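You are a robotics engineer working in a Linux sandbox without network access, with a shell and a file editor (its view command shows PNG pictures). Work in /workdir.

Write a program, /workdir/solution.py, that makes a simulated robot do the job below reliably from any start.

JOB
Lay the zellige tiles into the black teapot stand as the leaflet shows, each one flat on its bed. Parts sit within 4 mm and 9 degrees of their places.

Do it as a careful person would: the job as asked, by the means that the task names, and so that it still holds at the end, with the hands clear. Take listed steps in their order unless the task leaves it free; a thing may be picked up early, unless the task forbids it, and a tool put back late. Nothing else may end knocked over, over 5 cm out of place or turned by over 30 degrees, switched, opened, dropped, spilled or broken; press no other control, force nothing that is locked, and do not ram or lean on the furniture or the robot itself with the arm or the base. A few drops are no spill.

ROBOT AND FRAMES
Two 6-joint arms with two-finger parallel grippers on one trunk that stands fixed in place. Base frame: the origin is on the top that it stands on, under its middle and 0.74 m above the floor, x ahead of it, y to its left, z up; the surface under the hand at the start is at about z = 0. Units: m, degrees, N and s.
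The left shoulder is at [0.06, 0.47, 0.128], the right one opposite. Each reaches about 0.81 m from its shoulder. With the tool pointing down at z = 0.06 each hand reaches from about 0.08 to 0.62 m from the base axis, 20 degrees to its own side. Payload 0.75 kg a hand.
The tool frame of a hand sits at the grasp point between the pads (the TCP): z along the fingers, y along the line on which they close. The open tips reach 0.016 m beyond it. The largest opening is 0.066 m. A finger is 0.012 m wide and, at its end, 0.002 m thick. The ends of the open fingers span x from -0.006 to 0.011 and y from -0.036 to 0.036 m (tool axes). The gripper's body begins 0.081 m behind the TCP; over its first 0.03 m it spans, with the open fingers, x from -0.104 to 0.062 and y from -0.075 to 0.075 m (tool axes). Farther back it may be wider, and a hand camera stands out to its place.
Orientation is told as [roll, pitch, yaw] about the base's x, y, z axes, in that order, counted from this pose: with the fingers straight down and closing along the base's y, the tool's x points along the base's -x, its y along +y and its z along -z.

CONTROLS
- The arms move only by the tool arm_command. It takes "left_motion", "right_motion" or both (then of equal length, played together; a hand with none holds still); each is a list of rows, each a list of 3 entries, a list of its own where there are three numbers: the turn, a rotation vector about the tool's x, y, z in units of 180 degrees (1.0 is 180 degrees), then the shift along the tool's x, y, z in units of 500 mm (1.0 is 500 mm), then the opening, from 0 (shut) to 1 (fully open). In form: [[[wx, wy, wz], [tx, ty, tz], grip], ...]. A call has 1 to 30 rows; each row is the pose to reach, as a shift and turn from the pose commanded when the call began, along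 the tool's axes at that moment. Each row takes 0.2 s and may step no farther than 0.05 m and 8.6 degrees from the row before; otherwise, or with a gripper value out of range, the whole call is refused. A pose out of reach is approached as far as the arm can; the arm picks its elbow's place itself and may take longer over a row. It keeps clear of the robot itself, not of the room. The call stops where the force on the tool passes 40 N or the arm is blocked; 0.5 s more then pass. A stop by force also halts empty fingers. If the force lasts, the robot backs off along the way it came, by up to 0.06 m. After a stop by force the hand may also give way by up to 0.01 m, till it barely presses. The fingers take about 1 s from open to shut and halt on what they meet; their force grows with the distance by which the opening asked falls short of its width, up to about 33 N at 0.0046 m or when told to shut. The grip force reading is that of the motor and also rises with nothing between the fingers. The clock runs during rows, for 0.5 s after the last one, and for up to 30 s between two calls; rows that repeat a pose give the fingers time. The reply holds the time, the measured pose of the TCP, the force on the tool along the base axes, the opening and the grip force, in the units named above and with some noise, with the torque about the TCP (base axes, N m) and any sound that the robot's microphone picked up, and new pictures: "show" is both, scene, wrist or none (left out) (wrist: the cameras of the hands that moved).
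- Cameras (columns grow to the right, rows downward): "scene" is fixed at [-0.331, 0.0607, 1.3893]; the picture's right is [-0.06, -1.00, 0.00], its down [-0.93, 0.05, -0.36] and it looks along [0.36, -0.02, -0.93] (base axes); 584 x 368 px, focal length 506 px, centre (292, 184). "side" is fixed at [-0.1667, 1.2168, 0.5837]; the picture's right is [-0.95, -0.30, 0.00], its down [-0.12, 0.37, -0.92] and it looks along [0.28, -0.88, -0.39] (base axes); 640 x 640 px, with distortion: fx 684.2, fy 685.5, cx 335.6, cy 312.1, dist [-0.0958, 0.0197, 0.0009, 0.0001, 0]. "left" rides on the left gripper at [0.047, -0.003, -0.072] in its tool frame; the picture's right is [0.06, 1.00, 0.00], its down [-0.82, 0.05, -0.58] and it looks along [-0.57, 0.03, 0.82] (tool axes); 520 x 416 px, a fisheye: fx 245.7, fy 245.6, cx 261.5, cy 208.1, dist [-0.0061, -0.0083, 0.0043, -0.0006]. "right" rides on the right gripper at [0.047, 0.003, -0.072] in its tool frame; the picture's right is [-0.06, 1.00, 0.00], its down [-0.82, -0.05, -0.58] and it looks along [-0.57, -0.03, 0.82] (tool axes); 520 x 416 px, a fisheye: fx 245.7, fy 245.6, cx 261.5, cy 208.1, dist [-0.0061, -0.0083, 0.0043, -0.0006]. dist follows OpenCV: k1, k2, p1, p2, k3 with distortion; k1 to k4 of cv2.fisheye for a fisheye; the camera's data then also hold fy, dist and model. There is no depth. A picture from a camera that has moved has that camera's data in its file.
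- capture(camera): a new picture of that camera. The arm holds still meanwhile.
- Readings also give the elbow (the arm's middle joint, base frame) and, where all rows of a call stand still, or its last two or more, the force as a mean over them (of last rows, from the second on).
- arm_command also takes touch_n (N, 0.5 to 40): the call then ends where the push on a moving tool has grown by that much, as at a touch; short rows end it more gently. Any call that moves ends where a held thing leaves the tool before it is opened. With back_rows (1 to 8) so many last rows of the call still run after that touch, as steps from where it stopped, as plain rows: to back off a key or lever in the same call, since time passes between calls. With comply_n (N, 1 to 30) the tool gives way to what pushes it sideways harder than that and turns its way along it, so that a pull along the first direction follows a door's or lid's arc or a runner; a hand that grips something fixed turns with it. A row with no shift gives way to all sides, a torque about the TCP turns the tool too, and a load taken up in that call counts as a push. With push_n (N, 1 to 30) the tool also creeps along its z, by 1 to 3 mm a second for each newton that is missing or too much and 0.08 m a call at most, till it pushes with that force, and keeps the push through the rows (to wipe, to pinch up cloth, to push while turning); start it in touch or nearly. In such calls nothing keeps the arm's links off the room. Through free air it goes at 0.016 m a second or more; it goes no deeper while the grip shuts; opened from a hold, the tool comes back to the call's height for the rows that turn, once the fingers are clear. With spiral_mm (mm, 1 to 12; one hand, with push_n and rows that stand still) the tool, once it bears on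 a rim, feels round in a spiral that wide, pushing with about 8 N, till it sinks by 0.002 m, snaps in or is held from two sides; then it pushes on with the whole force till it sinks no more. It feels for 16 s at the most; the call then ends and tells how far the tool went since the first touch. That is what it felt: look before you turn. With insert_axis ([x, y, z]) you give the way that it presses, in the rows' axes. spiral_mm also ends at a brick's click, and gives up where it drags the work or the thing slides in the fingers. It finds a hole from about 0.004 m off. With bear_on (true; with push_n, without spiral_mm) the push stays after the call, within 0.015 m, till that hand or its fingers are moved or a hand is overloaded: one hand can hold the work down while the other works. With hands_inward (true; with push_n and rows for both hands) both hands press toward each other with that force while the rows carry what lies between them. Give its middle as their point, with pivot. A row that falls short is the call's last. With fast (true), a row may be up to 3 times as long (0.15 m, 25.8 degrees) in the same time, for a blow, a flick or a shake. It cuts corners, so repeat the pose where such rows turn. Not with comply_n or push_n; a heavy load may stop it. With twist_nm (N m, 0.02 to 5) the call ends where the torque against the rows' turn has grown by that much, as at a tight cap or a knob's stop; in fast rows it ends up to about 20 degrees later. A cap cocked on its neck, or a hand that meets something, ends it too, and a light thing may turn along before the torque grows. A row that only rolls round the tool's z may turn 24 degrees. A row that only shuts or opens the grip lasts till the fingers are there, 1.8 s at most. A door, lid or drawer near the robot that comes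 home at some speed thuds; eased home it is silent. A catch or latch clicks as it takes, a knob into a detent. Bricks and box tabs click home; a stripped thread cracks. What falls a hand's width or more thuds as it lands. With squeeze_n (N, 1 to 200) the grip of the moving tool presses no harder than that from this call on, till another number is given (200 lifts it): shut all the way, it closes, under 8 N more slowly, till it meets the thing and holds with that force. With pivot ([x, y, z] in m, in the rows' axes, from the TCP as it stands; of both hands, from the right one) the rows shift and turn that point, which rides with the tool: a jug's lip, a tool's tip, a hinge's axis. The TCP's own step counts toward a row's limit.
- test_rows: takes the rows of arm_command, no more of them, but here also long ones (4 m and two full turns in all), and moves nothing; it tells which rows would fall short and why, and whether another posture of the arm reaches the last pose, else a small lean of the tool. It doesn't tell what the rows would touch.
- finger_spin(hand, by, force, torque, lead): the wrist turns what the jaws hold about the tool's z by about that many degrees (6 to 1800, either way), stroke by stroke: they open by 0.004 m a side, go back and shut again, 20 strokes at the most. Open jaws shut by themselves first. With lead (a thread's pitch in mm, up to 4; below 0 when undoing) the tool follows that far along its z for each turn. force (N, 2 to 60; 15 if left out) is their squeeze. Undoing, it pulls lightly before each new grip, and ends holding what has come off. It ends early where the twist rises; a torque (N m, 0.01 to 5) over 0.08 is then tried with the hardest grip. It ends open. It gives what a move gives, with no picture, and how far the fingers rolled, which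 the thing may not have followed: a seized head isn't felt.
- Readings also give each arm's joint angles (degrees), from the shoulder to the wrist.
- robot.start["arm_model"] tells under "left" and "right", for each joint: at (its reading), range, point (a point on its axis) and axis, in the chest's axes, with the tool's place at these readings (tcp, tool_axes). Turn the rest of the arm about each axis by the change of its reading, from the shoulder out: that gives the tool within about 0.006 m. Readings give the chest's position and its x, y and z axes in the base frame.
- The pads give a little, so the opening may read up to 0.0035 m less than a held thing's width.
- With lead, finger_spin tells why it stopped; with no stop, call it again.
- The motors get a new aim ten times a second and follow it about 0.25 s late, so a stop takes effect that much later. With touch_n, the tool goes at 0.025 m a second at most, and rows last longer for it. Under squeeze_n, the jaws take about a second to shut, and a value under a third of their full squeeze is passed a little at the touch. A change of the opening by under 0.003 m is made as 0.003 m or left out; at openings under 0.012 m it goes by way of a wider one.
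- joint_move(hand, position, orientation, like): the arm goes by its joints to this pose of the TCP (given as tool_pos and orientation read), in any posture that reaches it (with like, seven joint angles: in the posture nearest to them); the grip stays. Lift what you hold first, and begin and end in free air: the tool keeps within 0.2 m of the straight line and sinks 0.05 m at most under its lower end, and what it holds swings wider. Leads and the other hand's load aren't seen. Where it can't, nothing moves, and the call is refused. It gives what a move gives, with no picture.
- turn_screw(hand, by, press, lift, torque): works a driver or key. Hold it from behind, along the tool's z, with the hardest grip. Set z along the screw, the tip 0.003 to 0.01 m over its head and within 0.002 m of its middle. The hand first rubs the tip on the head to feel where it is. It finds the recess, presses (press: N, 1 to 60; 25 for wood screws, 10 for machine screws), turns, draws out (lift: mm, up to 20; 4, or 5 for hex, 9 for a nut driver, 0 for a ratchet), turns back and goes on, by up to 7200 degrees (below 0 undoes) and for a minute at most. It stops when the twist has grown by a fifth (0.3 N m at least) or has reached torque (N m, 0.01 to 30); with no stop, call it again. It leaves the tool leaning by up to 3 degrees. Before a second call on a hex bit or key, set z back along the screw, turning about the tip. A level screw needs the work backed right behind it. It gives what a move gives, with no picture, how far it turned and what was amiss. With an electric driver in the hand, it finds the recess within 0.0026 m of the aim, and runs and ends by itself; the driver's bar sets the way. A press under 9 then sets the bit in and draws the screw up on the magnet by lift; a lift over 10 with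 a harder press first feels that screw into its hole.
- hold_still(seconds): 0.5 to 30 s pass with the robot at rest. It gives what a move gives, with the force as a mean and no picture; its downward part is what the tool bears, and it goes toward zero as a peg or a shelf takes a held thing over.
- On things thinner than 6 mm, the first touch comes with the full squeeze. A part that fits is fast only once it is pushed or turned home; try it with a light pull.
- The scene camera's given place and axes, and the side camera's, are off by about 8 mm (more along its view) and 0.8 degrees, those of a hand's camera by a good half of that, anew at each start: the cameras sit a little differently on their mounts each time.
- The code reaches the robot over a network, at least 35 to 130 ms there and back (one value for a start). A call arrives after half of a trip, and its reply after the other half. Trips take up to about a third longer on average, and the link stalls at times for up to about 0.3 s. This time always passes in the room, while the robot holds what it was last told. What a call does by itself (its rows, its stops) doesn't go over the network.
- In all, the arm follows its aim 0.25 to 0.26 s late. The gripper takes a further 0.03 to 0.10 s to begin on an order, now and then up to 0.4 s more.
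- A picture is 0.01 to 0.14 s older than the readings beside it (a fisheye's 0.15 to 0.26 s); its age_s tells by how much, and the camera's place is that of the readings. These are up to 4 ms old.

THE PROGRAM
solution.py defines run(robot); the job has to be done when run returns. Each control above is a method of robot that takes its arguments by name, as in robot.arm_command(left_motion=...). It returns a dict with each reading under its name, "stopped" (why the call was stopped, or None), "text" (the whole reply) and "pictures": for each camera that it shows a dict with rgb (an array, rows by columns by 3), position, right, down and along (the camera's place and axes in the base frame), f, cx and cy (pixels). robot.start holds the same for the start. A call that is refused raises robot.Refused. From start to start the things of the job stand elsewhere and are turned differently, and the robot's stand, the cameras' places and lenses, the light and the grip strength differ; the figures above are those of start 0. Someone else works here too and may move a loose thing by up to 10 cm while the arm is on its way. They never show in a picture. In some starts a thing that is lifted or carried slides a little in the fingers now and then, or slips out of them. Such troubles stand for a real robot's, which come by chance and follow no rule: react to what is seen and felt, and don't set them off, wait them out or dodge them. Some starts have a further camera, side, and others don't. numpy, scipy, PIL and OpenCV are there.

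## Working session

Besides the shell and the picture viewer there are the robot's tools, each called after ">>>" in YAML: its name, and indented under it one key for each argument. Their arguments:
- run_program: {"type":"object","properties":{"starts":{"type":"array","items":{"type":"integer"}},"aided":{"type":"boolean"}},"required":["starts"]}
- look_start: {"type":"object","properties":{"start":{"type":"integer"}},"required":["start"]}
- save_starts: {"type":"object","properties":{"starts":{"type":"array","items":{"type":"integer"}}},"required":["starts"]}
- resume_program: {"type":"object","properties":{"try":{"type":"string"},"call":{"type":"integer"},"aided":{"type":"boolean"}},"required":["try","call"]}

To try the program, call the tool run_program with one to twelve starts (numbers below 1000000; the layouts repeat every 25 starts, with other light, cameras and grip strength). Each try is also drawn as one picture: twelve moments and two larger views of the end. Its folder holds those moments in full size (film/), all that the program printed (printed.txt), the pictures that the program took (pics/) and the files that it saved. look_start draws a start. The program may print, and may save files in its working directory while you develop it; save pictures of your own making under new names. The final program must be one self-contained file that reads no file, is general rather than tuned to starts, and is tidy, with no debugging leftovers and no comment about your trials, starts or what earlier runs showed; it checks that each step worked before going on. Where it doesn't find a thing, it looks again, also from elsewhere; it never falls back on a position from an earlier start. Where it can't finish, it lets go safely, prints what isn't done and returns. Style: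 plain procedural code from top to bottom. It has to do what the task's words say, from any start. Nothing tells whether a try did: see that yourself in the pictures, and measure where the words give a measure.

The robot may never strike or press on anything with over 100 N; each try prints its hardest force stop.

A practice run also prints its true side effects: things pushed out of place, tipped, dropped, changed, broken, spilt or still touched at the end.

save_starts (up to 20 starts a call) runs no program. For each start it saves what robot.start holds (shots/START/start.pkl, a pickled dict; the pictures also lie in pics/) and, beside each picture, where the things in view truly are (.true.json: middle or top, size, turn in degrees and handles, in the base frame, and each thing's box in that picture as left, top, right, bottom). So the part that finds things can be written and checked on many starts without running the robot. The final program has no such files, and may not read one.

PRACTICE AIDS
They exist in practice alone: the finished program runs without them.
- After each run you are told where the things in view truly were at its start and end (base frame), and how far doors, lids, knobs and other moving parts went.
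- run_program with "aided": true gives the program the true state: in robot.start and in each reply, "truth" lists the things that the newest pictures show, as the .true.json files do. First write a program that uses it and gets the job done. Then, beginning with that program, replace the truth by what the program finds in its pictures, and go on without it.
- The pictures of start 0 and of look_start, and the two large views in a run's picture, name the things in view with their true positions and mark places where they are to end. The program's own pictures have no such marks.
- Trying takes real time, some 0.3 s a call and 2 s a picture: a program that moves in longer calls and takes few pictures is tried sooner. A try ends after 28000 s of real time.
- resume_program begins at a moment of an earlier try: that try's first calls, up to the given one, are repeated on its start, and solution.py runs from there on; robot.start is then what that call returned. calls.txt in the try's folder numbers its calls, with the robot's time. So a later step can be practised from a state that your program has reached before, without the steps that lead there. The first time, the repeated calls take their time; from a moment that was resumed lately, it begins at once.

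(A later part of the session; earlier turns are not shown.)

```bash
cd /workdir; sed -n 1,620p solution.py
```

```text
"""Lays the zellige tiles into the teapot stand in the leaflet's order: star, blue, green, white."""
import contextlib
import itertools
from types import SimpleNamespace

import cv2
import numpy as np
from scipy.ndimage import distance_transform_edt, map_coordinates
from scipy.optimize import least_squares
from scipy.spatial.transform import Rotation

DEG = np.pi / 180
MM = 0.001
EIGHTH = 45 * DEG


# ---------------------------------------------------------------- poses

def frame(position=(0, 0, 0), turn=(0, 0, 0)):
    T = np.eye(4)
    T[:3, :3] = Rotation.from_rotvec(turn).as_matrix()
    T[:3, 3] = position
    return T


def flat(x, y, z, yaw):
    return frame((x, y, z), (0, 0, yaw))


def inv(T):
    return np.linalg.inv(T)


def apply(T, points):
    return np.asarray(points, float) @ T[:3, :3].T + T[:3, 3]


def turn_of(T):
    return Rotation.from_matrix(T[:3, :3]).as_rotvec()


def twist_of(T):
    return np.r_[T[:3, 3], turn_of(T)]


def yaw_of(T):
    return np.arctan2(T[1, 0], T[0, 0])


def tilt_of(T):
    return np.arccos(np.clip(T[2, 2], -1, 1))


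def wrap(angle, period=2 * np.pi):
    return (angle + period / 2) % period - period / 2


def polar(radius, angle):
    return np.stack([radius * np.cos(angle), radius * np.sin(angle)], -1)


def at_height(points, z):
    points = np.asarray(points, float)
    return np.concatenate([points, np.full(points.shape[:-1] + (1,), z)], -1)


def shifted(T, x=0.0, y=0.0, z=0.0):
    return frame((x, y, z)) @ T


def level(T, z):
    return flat(*T[:2, 3], z, yaw_of(T))


def gap(A, B):
    """Horizontal distance between two poses."""
    return np.hypot(*(A[:2, 3] - B[:2, 3]))


# ---------------------------------------------------------------- the stand, the tiles and the fingers

STAND_RADIUS, RING_Z, RIM_Z, BED_Z = 104 * MM, 24.2 * MM, 26 * MM, 17.7 * MM
THICK, GLAZE = 16 * MM, 6 * MM
TOP_Z = BED_Z + THICK
LEAFLET_WIDTH, LEAFLET_HEIGHT, LEAFLET_LEAN = 0.42, 0.297, 30 * DEG


def star_outline(tip):
    return polar(np.tile([tip, tip * 0.76537], 8), np.arange(16) * EIGHTH / 2)


def petal_outline(length, width):
    a, b = length / 2, width / 2
    return np.array([(a, 0), (a - b, b), (0.41421 * b - a, b), (-a, 0), (0.41421 * b - a, -b), (a - b, -b)])


def diamond_outline(length):
    return np.array([(1, 0), (0, 0.41421), (-1, 0), (0, -0.41421)]) * length / 2


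RECESS = polar(np.tile([88.5, 61.05, 71.65, 61.05], 8) * MM, np.arange(32) * EIGHTH / 4)
OUTLINE = {"star": star_outline(29.85 * MM), "blue": petal_outline(44.45 * MM, 21.9 * MM),
           "green": petal_outline(44.45 * MM, 21.9 * MM), "white": diamond_outline(51.4 * MM)}
SYMMETRY = {"star": EIGHTH, "blue": 2 * np.pi, "green": 2 * np.pi, "white": np.pi}
# Slots by kind, in the order of laying and in the stand's frame: distance from the middle and direction.
SLOTS = {"star": [(0.0, 0.0)],
         "blue": [(47.3 * MM, (0.5 + k) * EIGHTH) for k in (0, 2, 4, 6)],
         "green": [(47.3 * MM, (0.5 + k) * EIGHTH) for k in (1, 3, 5, 7)],
         "white": [(58.5 * MM, k * EIGHTH) for k in range(8)]}
# Mixes of red, green, blue and glare in which a thing stands out from whatever may lie beside it.
CONTRAST = {"star": (0.3, 0.7, -1.0, 1.5), "blue": (-0.7, -0.3, 1.0, 0.8), "green": (-0.8, 1.0, -0.2, 0.8),
            "white": (0.0, 0.4, 0.6, 0.0), "bed": (0.35, 0.35, 0.3, 0.0), "rim": (-0.8, -0.2, 0.0, 0.0)}
# The same for a glaze against the clay below it. Brightness will not do for white, as it also falls toward a shaded side.
SEAM_CONTRAST = {**CONTRAST, "white": (-0.85, 0.0, 1.0, 0.0)}


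def slot_pose(slot, outward=0.0, bottom=BED_Z):
    return flat(*polar(slot[0] + outward, slot[1]), bottom + THICK, slot[1])


def outline_at(kind, pose):
    return apply(pose, at_height(OUTLINE[kind], 0))[:, :2]


def corners_of(kind):
    return np.concatenate([at_height(OUTLINE[kind], z) for z in (0, -THICK)])


# Corners of the finger on the tool's +y side, with y counted from half the opening.
FINGERTIPS = np.array([3.35, 0, 15.9]) * MM
TIP_FRONT, TIP_REAR = np.array([8.2, 0, 15.9]) * MM, np.array([-1.5, 0, 15.9]) * MM
TIP_OUTER, BACK_OUTER = np.array([8.2, 2.06, 15.9]) * MM, np.array([14.35, 14.93, -14.4]) * MM
ROOT_REAR, KNUCKLE = np.array([-23.35, 6.03, -44.4]) * MM, np.array([24.0, 0.0, -36.0]) * MM


def finger_points(opening):
    """Points along the edges of both fingers, in the tool's frame."""
    outer = np.array([TIP_OUTER, BACK_OUTER])
    edges = [(TIP_FRONT, KNUCKLE), (TIP_REAR, ROOT_REAR), outer, outer * (-1, 1, 1) + (2 * FINGERTIPS[0], 0, 0)]
    shares = np.linspace(0, 1, 8)[:, None] ** 2
    points = np.concatenate([a + shares * (b - a) for a, b in edges] + [[FINGERTIPS]]) + (0, opening / 2, 0)
    return np.concatenate([points, points * (1, -1, 1)])


# ---------------------------------------------------------------- cameras and outline fitting

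def given_pose(picture):
    u, _, v = np.linalg.svd(np.array([picture["right"], picture["down"], picture["along"]], float).T)
    T = frame(picture["position"])
    T[:3, :3] = u @ v
    return T


def make_view(picture, pose):
    """A picture with its lens, the best known pose of its camera, and the pixels that show the table."""
    rgb = cv2.GaussianBlur(np.asarray(picture["rgb"], np.float32), (0, 0), 0.6)
    view = SimpleNamespace(rgb=rgb, pose=pose, fisheye=picture.get("model") == "fisheye", dist=picture.get("dist"),
                           focal=np.array([picture["f"], picture.get("fy", picture["f"])]),
                           centre=np.array([picture["cx"], picture["cy"]]), clear=np.zeros(rgb.shape[:2], np.uint8))
    view.channels = [*np.moveaxis(rgb, -1, 0), np.maximum(rgb.min(-1) - 175, 0)]
    view.clear[2:-2, 2:-2] = 1
    if view.fisheye:
        rows, cols = np.indices(view.clear.shape)
        view.clear[np.hypot(cols - view.centre[0], rows - view.centre[1]) > 1.05 * view.focal[0]] = 0
    return view


def project(view, points):
    c = (np.asarray(points, float) - view.pose[:3, 3]) @ view.pose[:3, :3]
    r = np.hypot(c[..., 0], c[..., 1]) + 1e-12
    if view.fisheye:
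        angle = np.arctan2(r, c[..., 2])
        scale = angle * np.polyval(np.r_[view.dist[::-1], 1], angle ** 2) / r
    else:
        scale = 1 / np.maximum(c[..., 2], 1e-6)
    return view.centre + view.focal * c[..., :2] * scale[..., None]


def is_clear(view, pixels):
    at = np.clip(np.round(pixels), 0, np.array(view.clear.shape[::-1]) - 1).astype(int)
    return view.clear[at[..., 1], at[..., 0]] > 0


def cover(view, corners, margin):
    """Marks the pixels that a polygon in space takes up as not clear."""
    border = np.concatenate([np.linspace(a, b, 12) for a, b in zip(corners, np.roll(corners, -1, 0))])
    pixels = np.round(project(view, border)).astype(np.int32)
    cv2.fillPoly(view.clear, [pixels], 0)
    cv2.polylines(view.clear, [pixels], True, 0, 2 * margin + 1)


def cover_fingers(view, tool, opening):
    far = np.array([0, 0.2, 0])
    for corners in ([TIP_FRONT, TIP_OUTER, 1.6 * BACK_OUTER - 0.6 * TIP_OUTER, ROOT_REAR, TIP_REAR],
                    [KNUCKLE, KNUCKLE + far, ROOT_REAR + far, ROOT_REAR],
                    [ROOT_REAR, ROOT_REAR + far, (-0.1, 0.2, -0.1), (-0.03, 0.003, -0.1)]):
        for side in (1, -1):
            cover(view, apply(tool, (np.array(corners) + (0, opening / 2, 0)) * (1, side, 1)), 2)


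def covered_by_tile(view, kind, pose):
    """A copy of the view without the pixels of a tile."""
    view = SimpleNamespace(**{**vars(view), "clear": view.clear.copy()})
    top, bottom = (apply(pose, at_height(OUTLINE[kind], z)) for z in (0, -THICK))
    cover(view, top, 3)
    for i in range(len(top)):
        cover(view, np.array([top[i - 1], top[i], bottom[i], bottom[i - 1]]), 3)
    return view


def along_outline(outline, step, margin):
    """Points on the sides of a counter-clockwise outline, with the outward normals."""
    points, normals = [], []
    for a, b in zip(outline, np.roll(outline, -1, 0)):
        length = np.linalg.norm(b - a)
        way = (b - a) / length
        s = np.linspace(margin, length - margin, max(2, round((length - 2 * margin) / step) + 1))
        points.append(a + s[:, None] * way)
        normals.append(np.tile([way[1], -way[0], 0.0], (len(s), 1)))
    return np.concatenate(points), np.concatenate(normals)


def edge_set(points, normals, mix, weight=1.0):
    """One row for each edge point: place, direction of the edge, way out of the thing, weight, colour mix."""
    return np.c_[points, np.cross((0, 0, 1), normals), normals, np.tile([weight, *mix], (len(points), 1))]


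def moved_edges(T, edges):
    return np.c_[apply(T, edges[:, :3]), edges[:, 3:6] @ T[:3, :3].T, edges[:, 6:9] @ T[:3, :3].T, edges[:, 9:]]


def find_edges(view, edges, reach):
    """Seeks each edge across its line in the picture; gives the pixel, the normal there and a weight."""
    pixels = project(view, edges[:, :3])
    way = project(view, edges[:, :3] + 1e-4 * edges[:, 3:6]) - pixels
    way /= np.linalg.norm(way, axis=1, keepdims=True)
    normal = np.c_[way[:, 1], -way[:, 0]]
    normal *= np.sign(np.sum((project(view, edges[:, :3] + 1e-4 * edges[:, 6:9]) - pixels) * normal, 1))[:, None]
    steps = np.arange(-np.ceil(2 * reach) - 3, np.ceil(2 * reach) + 4) / 2
    spots = pixels[:, None, None] + normal[:, None, None] * steps[:, None] + way[:, None, None] * np.arange(-1, 2)[:, None, None]
    profile = sum(share[:, None] * map_coordinates(channel, (spots[..., 1], spots[..., 0]), order=1).mean(1)
                  for share, channel in zip(edges[:, 10:].T, view.channels))
    fall, steps = profile[:, :-4] - profile[:, 4:], steps[2:-2]
    best = 1 + np.argmax(fall[:, 1:-1] * (1 - 0.4 * (steps[1:-1] / reach) ** 2), 1)
    rows = np.arange(len(best))
    for _ in range(2):
        best = np.clip(best + np.argmax([fall[rows, best + k] for k in (-1, 0, 1)], 0) - 1, 1, len(steps) - 2)
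    a, b, c = (fall[rows, best + k] for k in (-1, 0, 1))
    offset = steps[best] + 0.25 * np.clip((a - c) / np.minimum(a - 2 * b + c, -1e-9), -1, 1)
    found = pixels + normal * offset[:, None]
    usable = is_clear(view, pixels)
    strength = np.clip((b - 4) / 10, 0, 1) * (b >= a) * (b >= c) * is_clear(view, found)
    return found, normal, strength * usable, usable


def edge_misses(view, pose, points, found, normal):
    """By how many pixels the points miss their edges, and how that changes with the pose."""
    pixels = project(view, apply(pose, points))
    slope = np.stack([np.sum((project(view, apply(pose, points + 1e-5 * e)) - pixels) * normal, 1) / 1e-5 for e in np.eye(3)], 1)
    return np.c_[np.sum((found - pixels) * normal, 1), slope, np.cross(points, slope)]


def fit_pose(views, edges_at, pose, spread, reaches, prior=None):
    """Moves a rigid thing until its edges lie on those in the pictures.

    edges_at(pose, eye) gives the edges to be seen from a point, both in the thing's frame; spread is how far the pose may
    be off the prior along and about its own axes. Also tells which share of the edges in view match, and how many points.
    """
    prior, pull = pose if prior is None else prior, 1 / np.square(spread)
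    for reach in reaches:
        matches, weights, strengths = [], [], []
        for view in views:
            edges = edges_at(pose, apply(inv(pose), view.pose[:3, 3]))
            if len(edges) >= 6:
                found, normal, strength, usable = find_edges(view, moved_edges(pose, edges), reach)
                matches.append((view, edges[:, :3], found, normal))
                weights, strengths = np.r_[weights, edges[:, 9] * usable], np.r_[strengths, strength]
        if not np.any(weights):
            return SimpleNamespace(pose=pose, share=0, count=0)
        for scale in np.geomspace(max(reach / 2, 0.5), max(reach / 6, 0.3), 4):
            table = np.concatenate([edge_misses(view, pose, *match) for view, *match in matches])
            miss, J = table[:, 0], table[:, 1:]
            weight = weights * strengths / (1 + (miss / scale) ** 2) ** 2 / (2 * scale) ** 2
            gradient = J.T @ (weight * miss) + pull * twist_of(inv(pose) @ prior)
            step = np.linalg.solve(J.T @ (J * weight[:, None]) + np.diag(pull), gradient)
            pose = pose @ frame(step[:3], step[3:])
    matched = (strengths > 0.2) / (1 + (miss / 0.75) ** 4)
    return SimpleNamespace(pose=pose, share=np.average(matched, weights=weights), count=matched.sum())


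def best_fit(fits):
    return max(fits, key=lambda fit: fit.count)


def band_width(points, normals, eye, height):
    """How many pixels wide an upright face looks in a hand's camera; below zero where it is turned away."""
    return 246 * height * np.sum((eye - points) * normals, 1) / np.sum((eye - points) ** 2, 1)


def tile_edges(kind, eye):
    """The border of a tile's glaze as seen from the eye. A tile's frame sits in the middle of its top."""
    points, normals = along_outline(OUTLINE[kind], 1.2 * MM, 1.5 * MM)
    top, seam = at_height(points, 0), at_height(points, -GLAZE)
    band = band_width(top, normals, eye, GLAZE)
    return np.concatenate([edge_set(top[band < 0.3], normals[band < 0.3], CONTRAST[kind]),
                           edge_set(seam[band > 2], normals[band > 2], SEAM_CONTRAST[kind], 0.3)])


def height_map(laid):
    """Heights over the stand, in its frame, at 0.5 mm a cell."""
    heights = np.zeros((480, 480), np.float32)
    shapes = [(polar(STAND_RADIUS, np.arange(90) * 4 * DEG), RIM_Z), (RECESS, BED_Z)]
    shapes += [(outline_at(kind, pose), pose[2, 3]) for kind, pose in laid]
    for outline, z in shapes:
        cv2.fillPoly(heights, [np.round((outline * 2000 + 240) * 8).astype(np.int32)], float(z), shift=3)
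    return heights


def height_at(heights, points):
    cell = np.clip(np.round(points[..., :2] * 2000 + 240), 0, 479).astype(int)
    return heights[cell[..., 1], cell[..., 0]]


def in_sight(heights, points, eye):
    climb = np.arange(1.5, 19, 0.75)[:, None] * MM
    path = points + (eye - points) * (climb / (eye[2] - points[:, 2]))[..., None]
    return np.all(height_at(heights, path) < path[..., 2], 0)


def ring_edges(eye):
    ring = at_height(polar(1.0, np.arange(240) * 1.5 * DEG), 0)
    ring = ring[ring @ eye < STAND_RADIUS]
    return edge_set(ring * STAND_RADIUS + (0, 0, RING_Z), ring, CONTRAST["rim"])


def stand_edges(laid, heights, eye):
    """The edges of the stand and of the tiles in it as seen from the eye, in the stand's frame."""
    outer = ring_edges(eye)
    points, normals = along_outline(RECESS, 1.5 * MM, 2 * MM)
    top, foot = at_height(points, RIM_Z), at_height(points, BED_Z)
    wall = band_width(top, -normals, eye, RIM_Z - BED_Z)
    beside = np.where(wall[:, None] > 0, foot, top) - 2 * MM * normals
    behind = beside + (beside - eye) * ((beside[:, 2] - BED_Z) / (eye[2] - beside[:, 2]))[:, None]
    bare = (height_at(heights, behind - 3 * MM * normals) < BED_Z + MM) & in_sight(heights, behind, eye)
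    lit = (wall > 2.5) & in_sight(heights, top - 0.5 * MM * normals - (0, 0, 2 * MM), eye)
    sets = [outer[in_sight(heights, outer[:, :3] + (0, 0, RIM_Z - RING_Z), eye)],
            edge_set(top[bare & (wall < 0)], normals[bare & (wall < 0)], CONTRAST["bed"]),
            edge_set(foot[bare & (wall > 0)], normals[bare & (wall > 0)], CONTRAST["bed"], 0.3),
            edge_set(top[lit], -normals[lit], CONTRAST["bed"])]
    for kind, pose in laid:
        edges = moved_edges(pose, tile_edges(kind, apply(inv(pose), eye)))
        edges[:, 9] *= 0.3
        sets.append(edges[in_sight(heights, edges[:, :3] + 0.7 * MM * edges[:, 6:9], eye)])
    return np.concatenate(sets)


def finger_edges(opening):
    sets = []
    for a, b, span, count, out in ((TIP_OUTER, BACK_OUTER, (0.03, 0.75), 24, (1, 0.3, 0.5)),
                                   (TIP_FRONT, TIP_REAR, (0.15, 0.85), 8, (0, -1, 0)),
                                   (TIP_REAR, ROOT_REAR, (0.03, 0.9), 30, (0, -1, 0))):
        points = a + np.linspace(*span, count)[:, None] * (b - a) + (0, opening / 2, 0)
        for side in (1, -1):
            rest = np.r_[(b - a) / np.linalg.norm(b - a) * (1, side, 1), np.multiply(out, (1, side, 1)), 1, CONTRAST["rim"]]
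            sets.append(np.c_[points * (1, side, 1), np.tile(rest, (count, 1))])
    return np.concatenate(sets)


def find_mount(picture, nominal, opening):
    """Where the hand's camera truly sits, from the outline of the open fingers, and how well that matched."""
    view = make_view(picture, np.eye(4))
    edges = finger_edges(opening)
    shifts = np.array(list(itertools.product(np.arange(-15, 16), np.arange(-10, 11), np.arange(-14, 15, 2)))) * MM
    view.pose = nominal
    red = cv2.GaussianBlur(np.log(view.rgb[..., 0] + 8), (0, 0), 1.2)
    inner, outer = (project(view, (edges[::2, :3] + d * edges[::2, 6:9])[None] + shifts[:, None]) for d in (-0.7 * MM, 0.7 * MM))
    inner, outer = (map_coordinates(red, (p[..., 1], p[..., 0]), order=1) for p in (inner, outer))
    start = frame(shifts[np.argmax(np.clip(outer - inner, -0.8, 0.8).mean(1))])
    tool = fit_pose([view], lambda *_: edges, start, [5 * MM] * 3 + [0.35 * DEG] * 3, (4, 3, 2, 1.5), np.eye(4))
    return inv(tool.pose) @ nominal, tool.share


def top_view(view, centre, half, cell, z):
    """The picture as a map of a level plane: colours, which cells are seen, and the cells' places."""
    x, y = (c + np.arange(-h, h + cell / 2, cell) for c, h in zip(centre, half))
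    places = np.stack(np.meshgrid(x, y), -1)
    pixels = project(view, at_height(places, z)).astype(np.float32)
    return cv2.remap(view.rgb, pixels[..., 0], pixels[..., 1], cv2.INTER_LINEAR), is_clear(view, pixels), places


def seek_stand(view, centre, half):
    """The stand's rough place within a window, as a grey ring with wood round it."""
    cell = 2 * MM
    rgb, seen, places = top_view(view, centre, np.add(half, 0.13), cell, RIM_Z)
    warmth = (rgb[..., 0] - rgb[..., 2]) / (rgb[..., 0] + rgb[..., 2] + 10)
    is_wood = np.clip((warmth / np.percentile(warmth[seen], 75) - 0.68) * 5, -1, 1) * seen
    radius = np.linalg.norm(np.stack(np.meshgrid(*[np.arange(-62, 63) * cell] * 2), -1), axis=-1)
    ring = 1.0 * ((radius > STAND_RADIUS) & (radius < 0.124)) - ((radius < STAND_RADIUS) & (radius > 0.08))
    score = cv2.filter2D(is_wood.astype(np.float32), -1, ring / np.abs(ring).sum(), borderType=cv2.BORDER_CONSTANT)
    return frame((*places[np.unravel_index(np.argmax(score), score.shape)], 0))


def fit_stand(view, laid, pose, spread, reaches):
    heights = height_map(laid)
    return fit_pose([view], lambda _, eye: stand_edges(laid, heights, eye), pose, spread, reaches)


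def lock_on_stand(view, rough, laid):
    """The stand's pose from a rough place, at whichever turn matches best."""
    spread = [15 * MM] * 3 + [4 * DEG] * 3
    pose = fit_pose([view], lambda _, eye: ring_edges(eye), rough, spread, (20, 14, 9, 6)).pose
    for turns in (np.arange(-4, 5) * 5 * DEG, np.arange(8 if len(laid) > 1 else 1) * EIGHTH):
        fit = best_fit(fit_stand(view, laid, pose @ flat(0, 0, 0, turn), spread, (9, 6, 4, 2.5, 1.5)) for turn in turns)
        pose = fit.pose
    return fit


def leaflet_points(across, up):
    """Points on the leaflet, which leans back, counted from the middle of its lower edge."""
    across, up = np.broadcast_arrays(across, up)
    return np.stack([up * np.sin(LEAFLET_LEAN), across, up * np.cos(LEAFLET_LEAN)], -1)


def seek_leaflet(view):
    """The leaflet's pose, as the one with white paper inside its border and wood outside."""
    warmth = (view.rgb[..., 0] - view.rgb[..., 2]) / (view.rgb[..., 0] + view.rgb[..., 2] + 10)
    table, seen, _ = top_view(view, (0.3, 0), (0.25, 0.45), 5 * MM, 0)
    wood = np.median(table[seen], 0)
    is_paper = np.clip(3 - 5 * warmth * (wood[0] + wood[2] + 10) / (wood[0] - wood[2]), 0, 1) * (view.rgb[..., 2] > 1.1 * wood[2])
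    half = LEAFLET_WIDTH / 2
    across, up = np.linspace(-0.96, 0.96, 30) * half, np.linspace(0.03, 0.9, 15) * LEAFLET_HEIGHT
    inner, outer = (np.concatenate([leaflet_points(across, d), leaflet_points(half - d, up), leaflet_points(d - half, up)])
                    for d in (6 * MM, -10 * MM))
    best = (-np.inf, None)
    shifts = at_height(list(itertools.product(np.arange(0.42, 0.66, 0.005), np.arange(-0.3, 0.3, 0.005))), 0)
    for yaw in np.arange(-24, 25, 2) * DEG:
        pixels = (project(view, apply(flat(0, 0, 0, yaw), points) + shifts[:, None]) for points in (inner, outer))
        inside, outside = (map_coordinates(is_paper, (p[..., 1], p[..., 0]), order=0, cval=np.nan) for p in pixels)
        score = np.nansum(inside - outside, 1)
        if score.max() > best[0]:
            best = (score.max(), flat(*shifts[np.argmax(score)], yaw))
    return best[1]


# ---------------------------------------------------------------- the arms

SHOULDERS = {"left": np.array([0.06, 0.47, 0.128]), "right": np.array([0.06, -0.47, 0.128])}
UPPER_ARM, FOREARM, HAND, ELBOW_SET = 0.306, 0.300, 0.1997, 11.2 * DEG
LOWEST, HIGHEST = np.array([[-165, -60, 23, -60, 10, -168], [165, 77, 160, 60, 121, 168]]) * DEG
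LEAST_LAG, MOST_LAG = np.array([[-0.4, -0.1, -0.1, -0.1, -0.25, -0.5], [0.4, 2.4, 1.5, 0.1, 0.25, 0.5]]) * DEG
FULL_OPENING = 0.066
DOWN = np.diag([-1.0, 1.0, -1.0, 1.0])
FLANGE = np.array([[0.0, 0, 1], [0, 1, 0], [-1, 0, 0]])


class Setback(Exception):
    """A step did not work out as planned."""


class NoWay(Setback):
    """A hand has not set out, for it has no clear way."""


def spin(axis, angle):
    R, i, j = np.eye(3), (axis + 1) % 3, (axis + 2) % 3
    R[i, i] = R[j, j] = np.cos(angle)
    R[j, i], R[i, j] = np.sin(angle), -np.sin(angle)
    return R


def forward(arm, q):
    """The tool's pose for the angles of waist, shoulder, elbow, forearm, wrist and tool."""
    upper = spin(2, q[0]) @ spin(1, q[1])
    fore = upper @ spin(1, q[2] - np.pi / 2)
    hand = fore @ spin(0, q[3]) @ spin(1, q[4]) @ spin(0, q[5])
    T = np.eye(4)
    T[:3, :3] = hand @ FLANGE
    T[:3, 3] = arm.shoulder + UPPER_ARM * upper[:, 2] + FOREARM * fore[:, 0] + HAND * hand[:, 0]
    return T


def inverse(arm, T):
    wrist = T[:3, 3] - HAND * T[:3, 2] - arm.shoulder
    waist = np.arctan2(wrist[1], wrist[0])
    elbow = np.arccos(np.clip((wrist @ wrist - UPPER_ARM ** 2 - FOREARM ** 2) / (2 * UPPER_ARM * FOREARM), -1, 1))
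    bend = np.arctan2(FOREARM * np.sin(elbow), UPPER_ARM + FOREARM * np.cos(elbow))
    shoulder = np.arctan2(np.hypot(*wrist[:2]), wrist[2]) - bend
    M = (spin(2, waist) @ spin(1, shoulder + elbow - np.pi / 2)).T @ T[:3, :3] @ FLANGE.T
    return np.array([waist, shoulder, elbow, np.arctan2(M[1, 0], -M[2, 0]), np.arccos(np.clip(M[0, 0], -1, 1)),
                     np.arctan2(M[0, 1], M[0, 2])])


def tool_pose(arm):
    """Where the tool truly is: the motors' angles are off by offsets that have to be found."""
    return forward(arm, arm.q + arm.offsets)


def joints_for(arm, T):
    return inverse(arm, T) - arm.offsets


def in_range(arm, T):
    """Whether the joints reach a pose with the wrist well ahead of the waist's axis."""
    q = joints_for(arm, T)
    return np.all((q > LOWEST) & (q < HIGHEST)) and UPPER_ARM * np.sin(q[1]) + FOREARM * np.sin(q[1] + q[2]) > 55 * MM


def tips_of(T):
    return apply(T, FINGERTIPS)


def pointing_down(x, y, z, yaw, pitch=0.0, lean=0.0):
    """The tool's pose with the fingertips at a point; a pitch tips the hand about the line on which they close."""
    return flat(x, y, z, yaw) @ frame(turn=(lean, 0, 0)) @ frame(turn=(0, pitch, 0)) @ DOWN @ frame(-FINGERTIPS)


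def take_readings(arm, reply):
    turn = Rotation.from_euler("xyz", reply[arm.name + "_orientation"], degrees=True).as_rotvec()
    arm.q = inverse(arm, frame(reply[arm.name + "_tool_pos"], turn) @ DOWN)
    arm.opening, arm.reply = reply[arm.name + "_grip_width"], reply


def make_arm(robot, name):
    """An arm's state. A joint trails its aim by one lag while it rises and by another while it falls."""
    arm = SimpleNamespace(robot=robot, name=name, shoulder=SHOULDERS[name], side=np.sign(SHOULDERS[name][1]), offsets=np.zeros(6),
                          grip=1.0, load=None, lag_rising=np.array([-0.25, 0.5, 0.3, -0.05, -0.15, -0.3]) * DEG,
                          lag_falling=np.array([0.25, 1.5, 0.9, 0.05, 0.15, 0.3]) * DEG)
    take_readings(arm, robot.start)
    arm.aim, arm.mount = arm.q, inv(tool_pose(arm)) @ given_pose(robot.start["pictures"][name])
    return arm


def jump(arm, q):
    """Goes to these angles by the joints; from then on the commanded pose is known."""
    T = forward(arm, q)
    like = np.insert(q + (0, -ELBOW_SET, ELBOW_SET, 0, 0, 0), 2, 0) * (-arm.side, 1, 1, 1, -arm.side, 1, -arm.side)
    orientation = Rotation.from_matrix((T @ DOWN)[:3, :3]).as_euler("xyz", degrees=True)
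    take_readings(arm, arm.robot.joint_move(hand=arm.name, position=T[:3, 3].tolist(), orientation=orientation.tolist(),
                                            like=(like / DEG).tolist()))
    arm.aim = q


def as_rows(arm, aims):
    rows, last = [], np.zeros(3)
    for q in aims:
        step = inv(forward(arm, arm.aim)) @ forward(arm, q)
        turn = turn_of(step) / np.pi
        last = min(turn, turn - 2 * turn / max(np.linalg.norm(turn), 0.5), key=lambda option: np.linalg.norm(option - last))
        rows.append([last.tolist(), (step[:3, 3] / 0.5).tolist(), float(arm.grip)])
    return {arm.name + "_motion": rows}


def falls_short(reply):
    return any("fall short" in key or "out of reach" in key for key in reply)


def play(arm, aims, **options):
    """Plays joint aims as rows, and learns the lags from where the joints come to rest."""
    before = arm.q
    for first in range(0, len(aims), 30):
        part = aims[first:first + 30]
        take_readings(arm, arm.robot.arm_command(**as_rows(arm, part), **options))
        arm.aim = part[-1]
        if arm.reply["stopped"] or falls_short(arm.reply) or np.abs(arm.q - arm.aim).max() > 6 * DEG:
            arm.aim = arm.q - (arm.lag_rising + arm.lag_falling) / 2
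            raise Setback(f"the {arm.name} arm did not get there: {arm.reply['stopped'] or 'out of reach'}")
    lag = np.clip(arm.q - arm.aim, LEAST_LAG, MOST_LAG)
    arm.lag_rising += 0.25 * (arm.q - before > 0.15 * DEG) * (lag - arm.lag_rising)
    arm.lag_falling += 0.25 * (before - arm.q > 0.15 * DEG) * (lag - arm.lag_falling)


def set_opening(arm, width):
    arm.grip = np.clip(width / FULL_OPENING, 0, 1)
    play(arm, [arm.aim] * 3)


def look(arm):
    play(arm, [arm.aim], show="wrist")
    view = make_view(arm.reply["pictures"][arm.name], tool_pose(arm) @ arm.mount)
    cover_fingers(view, tool_pose(arm), arm.opening)
    return view


def aim_for(arm, q):
    """The aim that brings the joints to these angles in spite of their friction, but never pushes hard."""
    allowance = np.array([0.4, 0.2, 0.3, 0.8, 0.8, 1.2]) * DEG
    way, lag = q - arm.q, np.clip(arm.q - arm.aim, LEAST_LAG - allowance, MOST_LAG + allowance)
    return q - np.select([way > 1e-4, way < -1e-4], [np.minimum(lag, arm.lag_rising), np.maximum(lag, arm.lag_falling)], lag)


def is_allowed(arm, aims):
    """Asks the robot whether it would follow these aims."""
    picks = np.unique(np.linspace(0, len(aims) - 1, 30).round().astype(int))
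    return not falls_short(arm.robot.test_rows(**as_rows(arm, [aims[i] for i in picks])))


def can_reach(arm, poses):
    return is_allowed(arm, [aim_for(arm, joints_for(arm, T)) for T in poses])


def rows_between(arm, a, b, step):
    A, B = forward(arm, a), forward(arm, b)
    swing = max(np.linalg.norm(B[:3, 3] - A[:3, 3]), 0.55 * np.abs(b - a)[:3].max()) / step
    turn = np.linalg.norm([abs(b - a)[[0, 3, 5]].sum(), (b - a)[[1, 2, 4]].sum()]) / (8 * DEG)
    return list(np.linspace(a, b, 1 + max(1, int(np.ceil(max(swing, turn)))))[1:])


def pose_error(T, goal):
    """How far the fingertips have to shift and the tool has to turn, in the base's axes."""
    return np.r_[tips_of(goal) - tips_of(T), turn_of(goal @ inv(T))]


def fine_joints(arm, goal):
    """Angles for a short way. Joints stick and then jump, so each stays put unless moving it pays."""
    here = tool_pose(arm)
    scale = np.array([0.3 * MM, 0.3 * MM, 0.8 * MM, 0.7 * DEG, 0.7 * DEG, 0.4 * DEG])
    J = np.stack([pose_error(here, forward(arm, arm.q + arm.offsets + 1e-5 * e)) / 1e-5 / scale for e in np.eye(6)], 1)
    error = pose_error(here, goal) / scale
    options = []
    for used in itertools.product((0, 1), repeat=6):
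```

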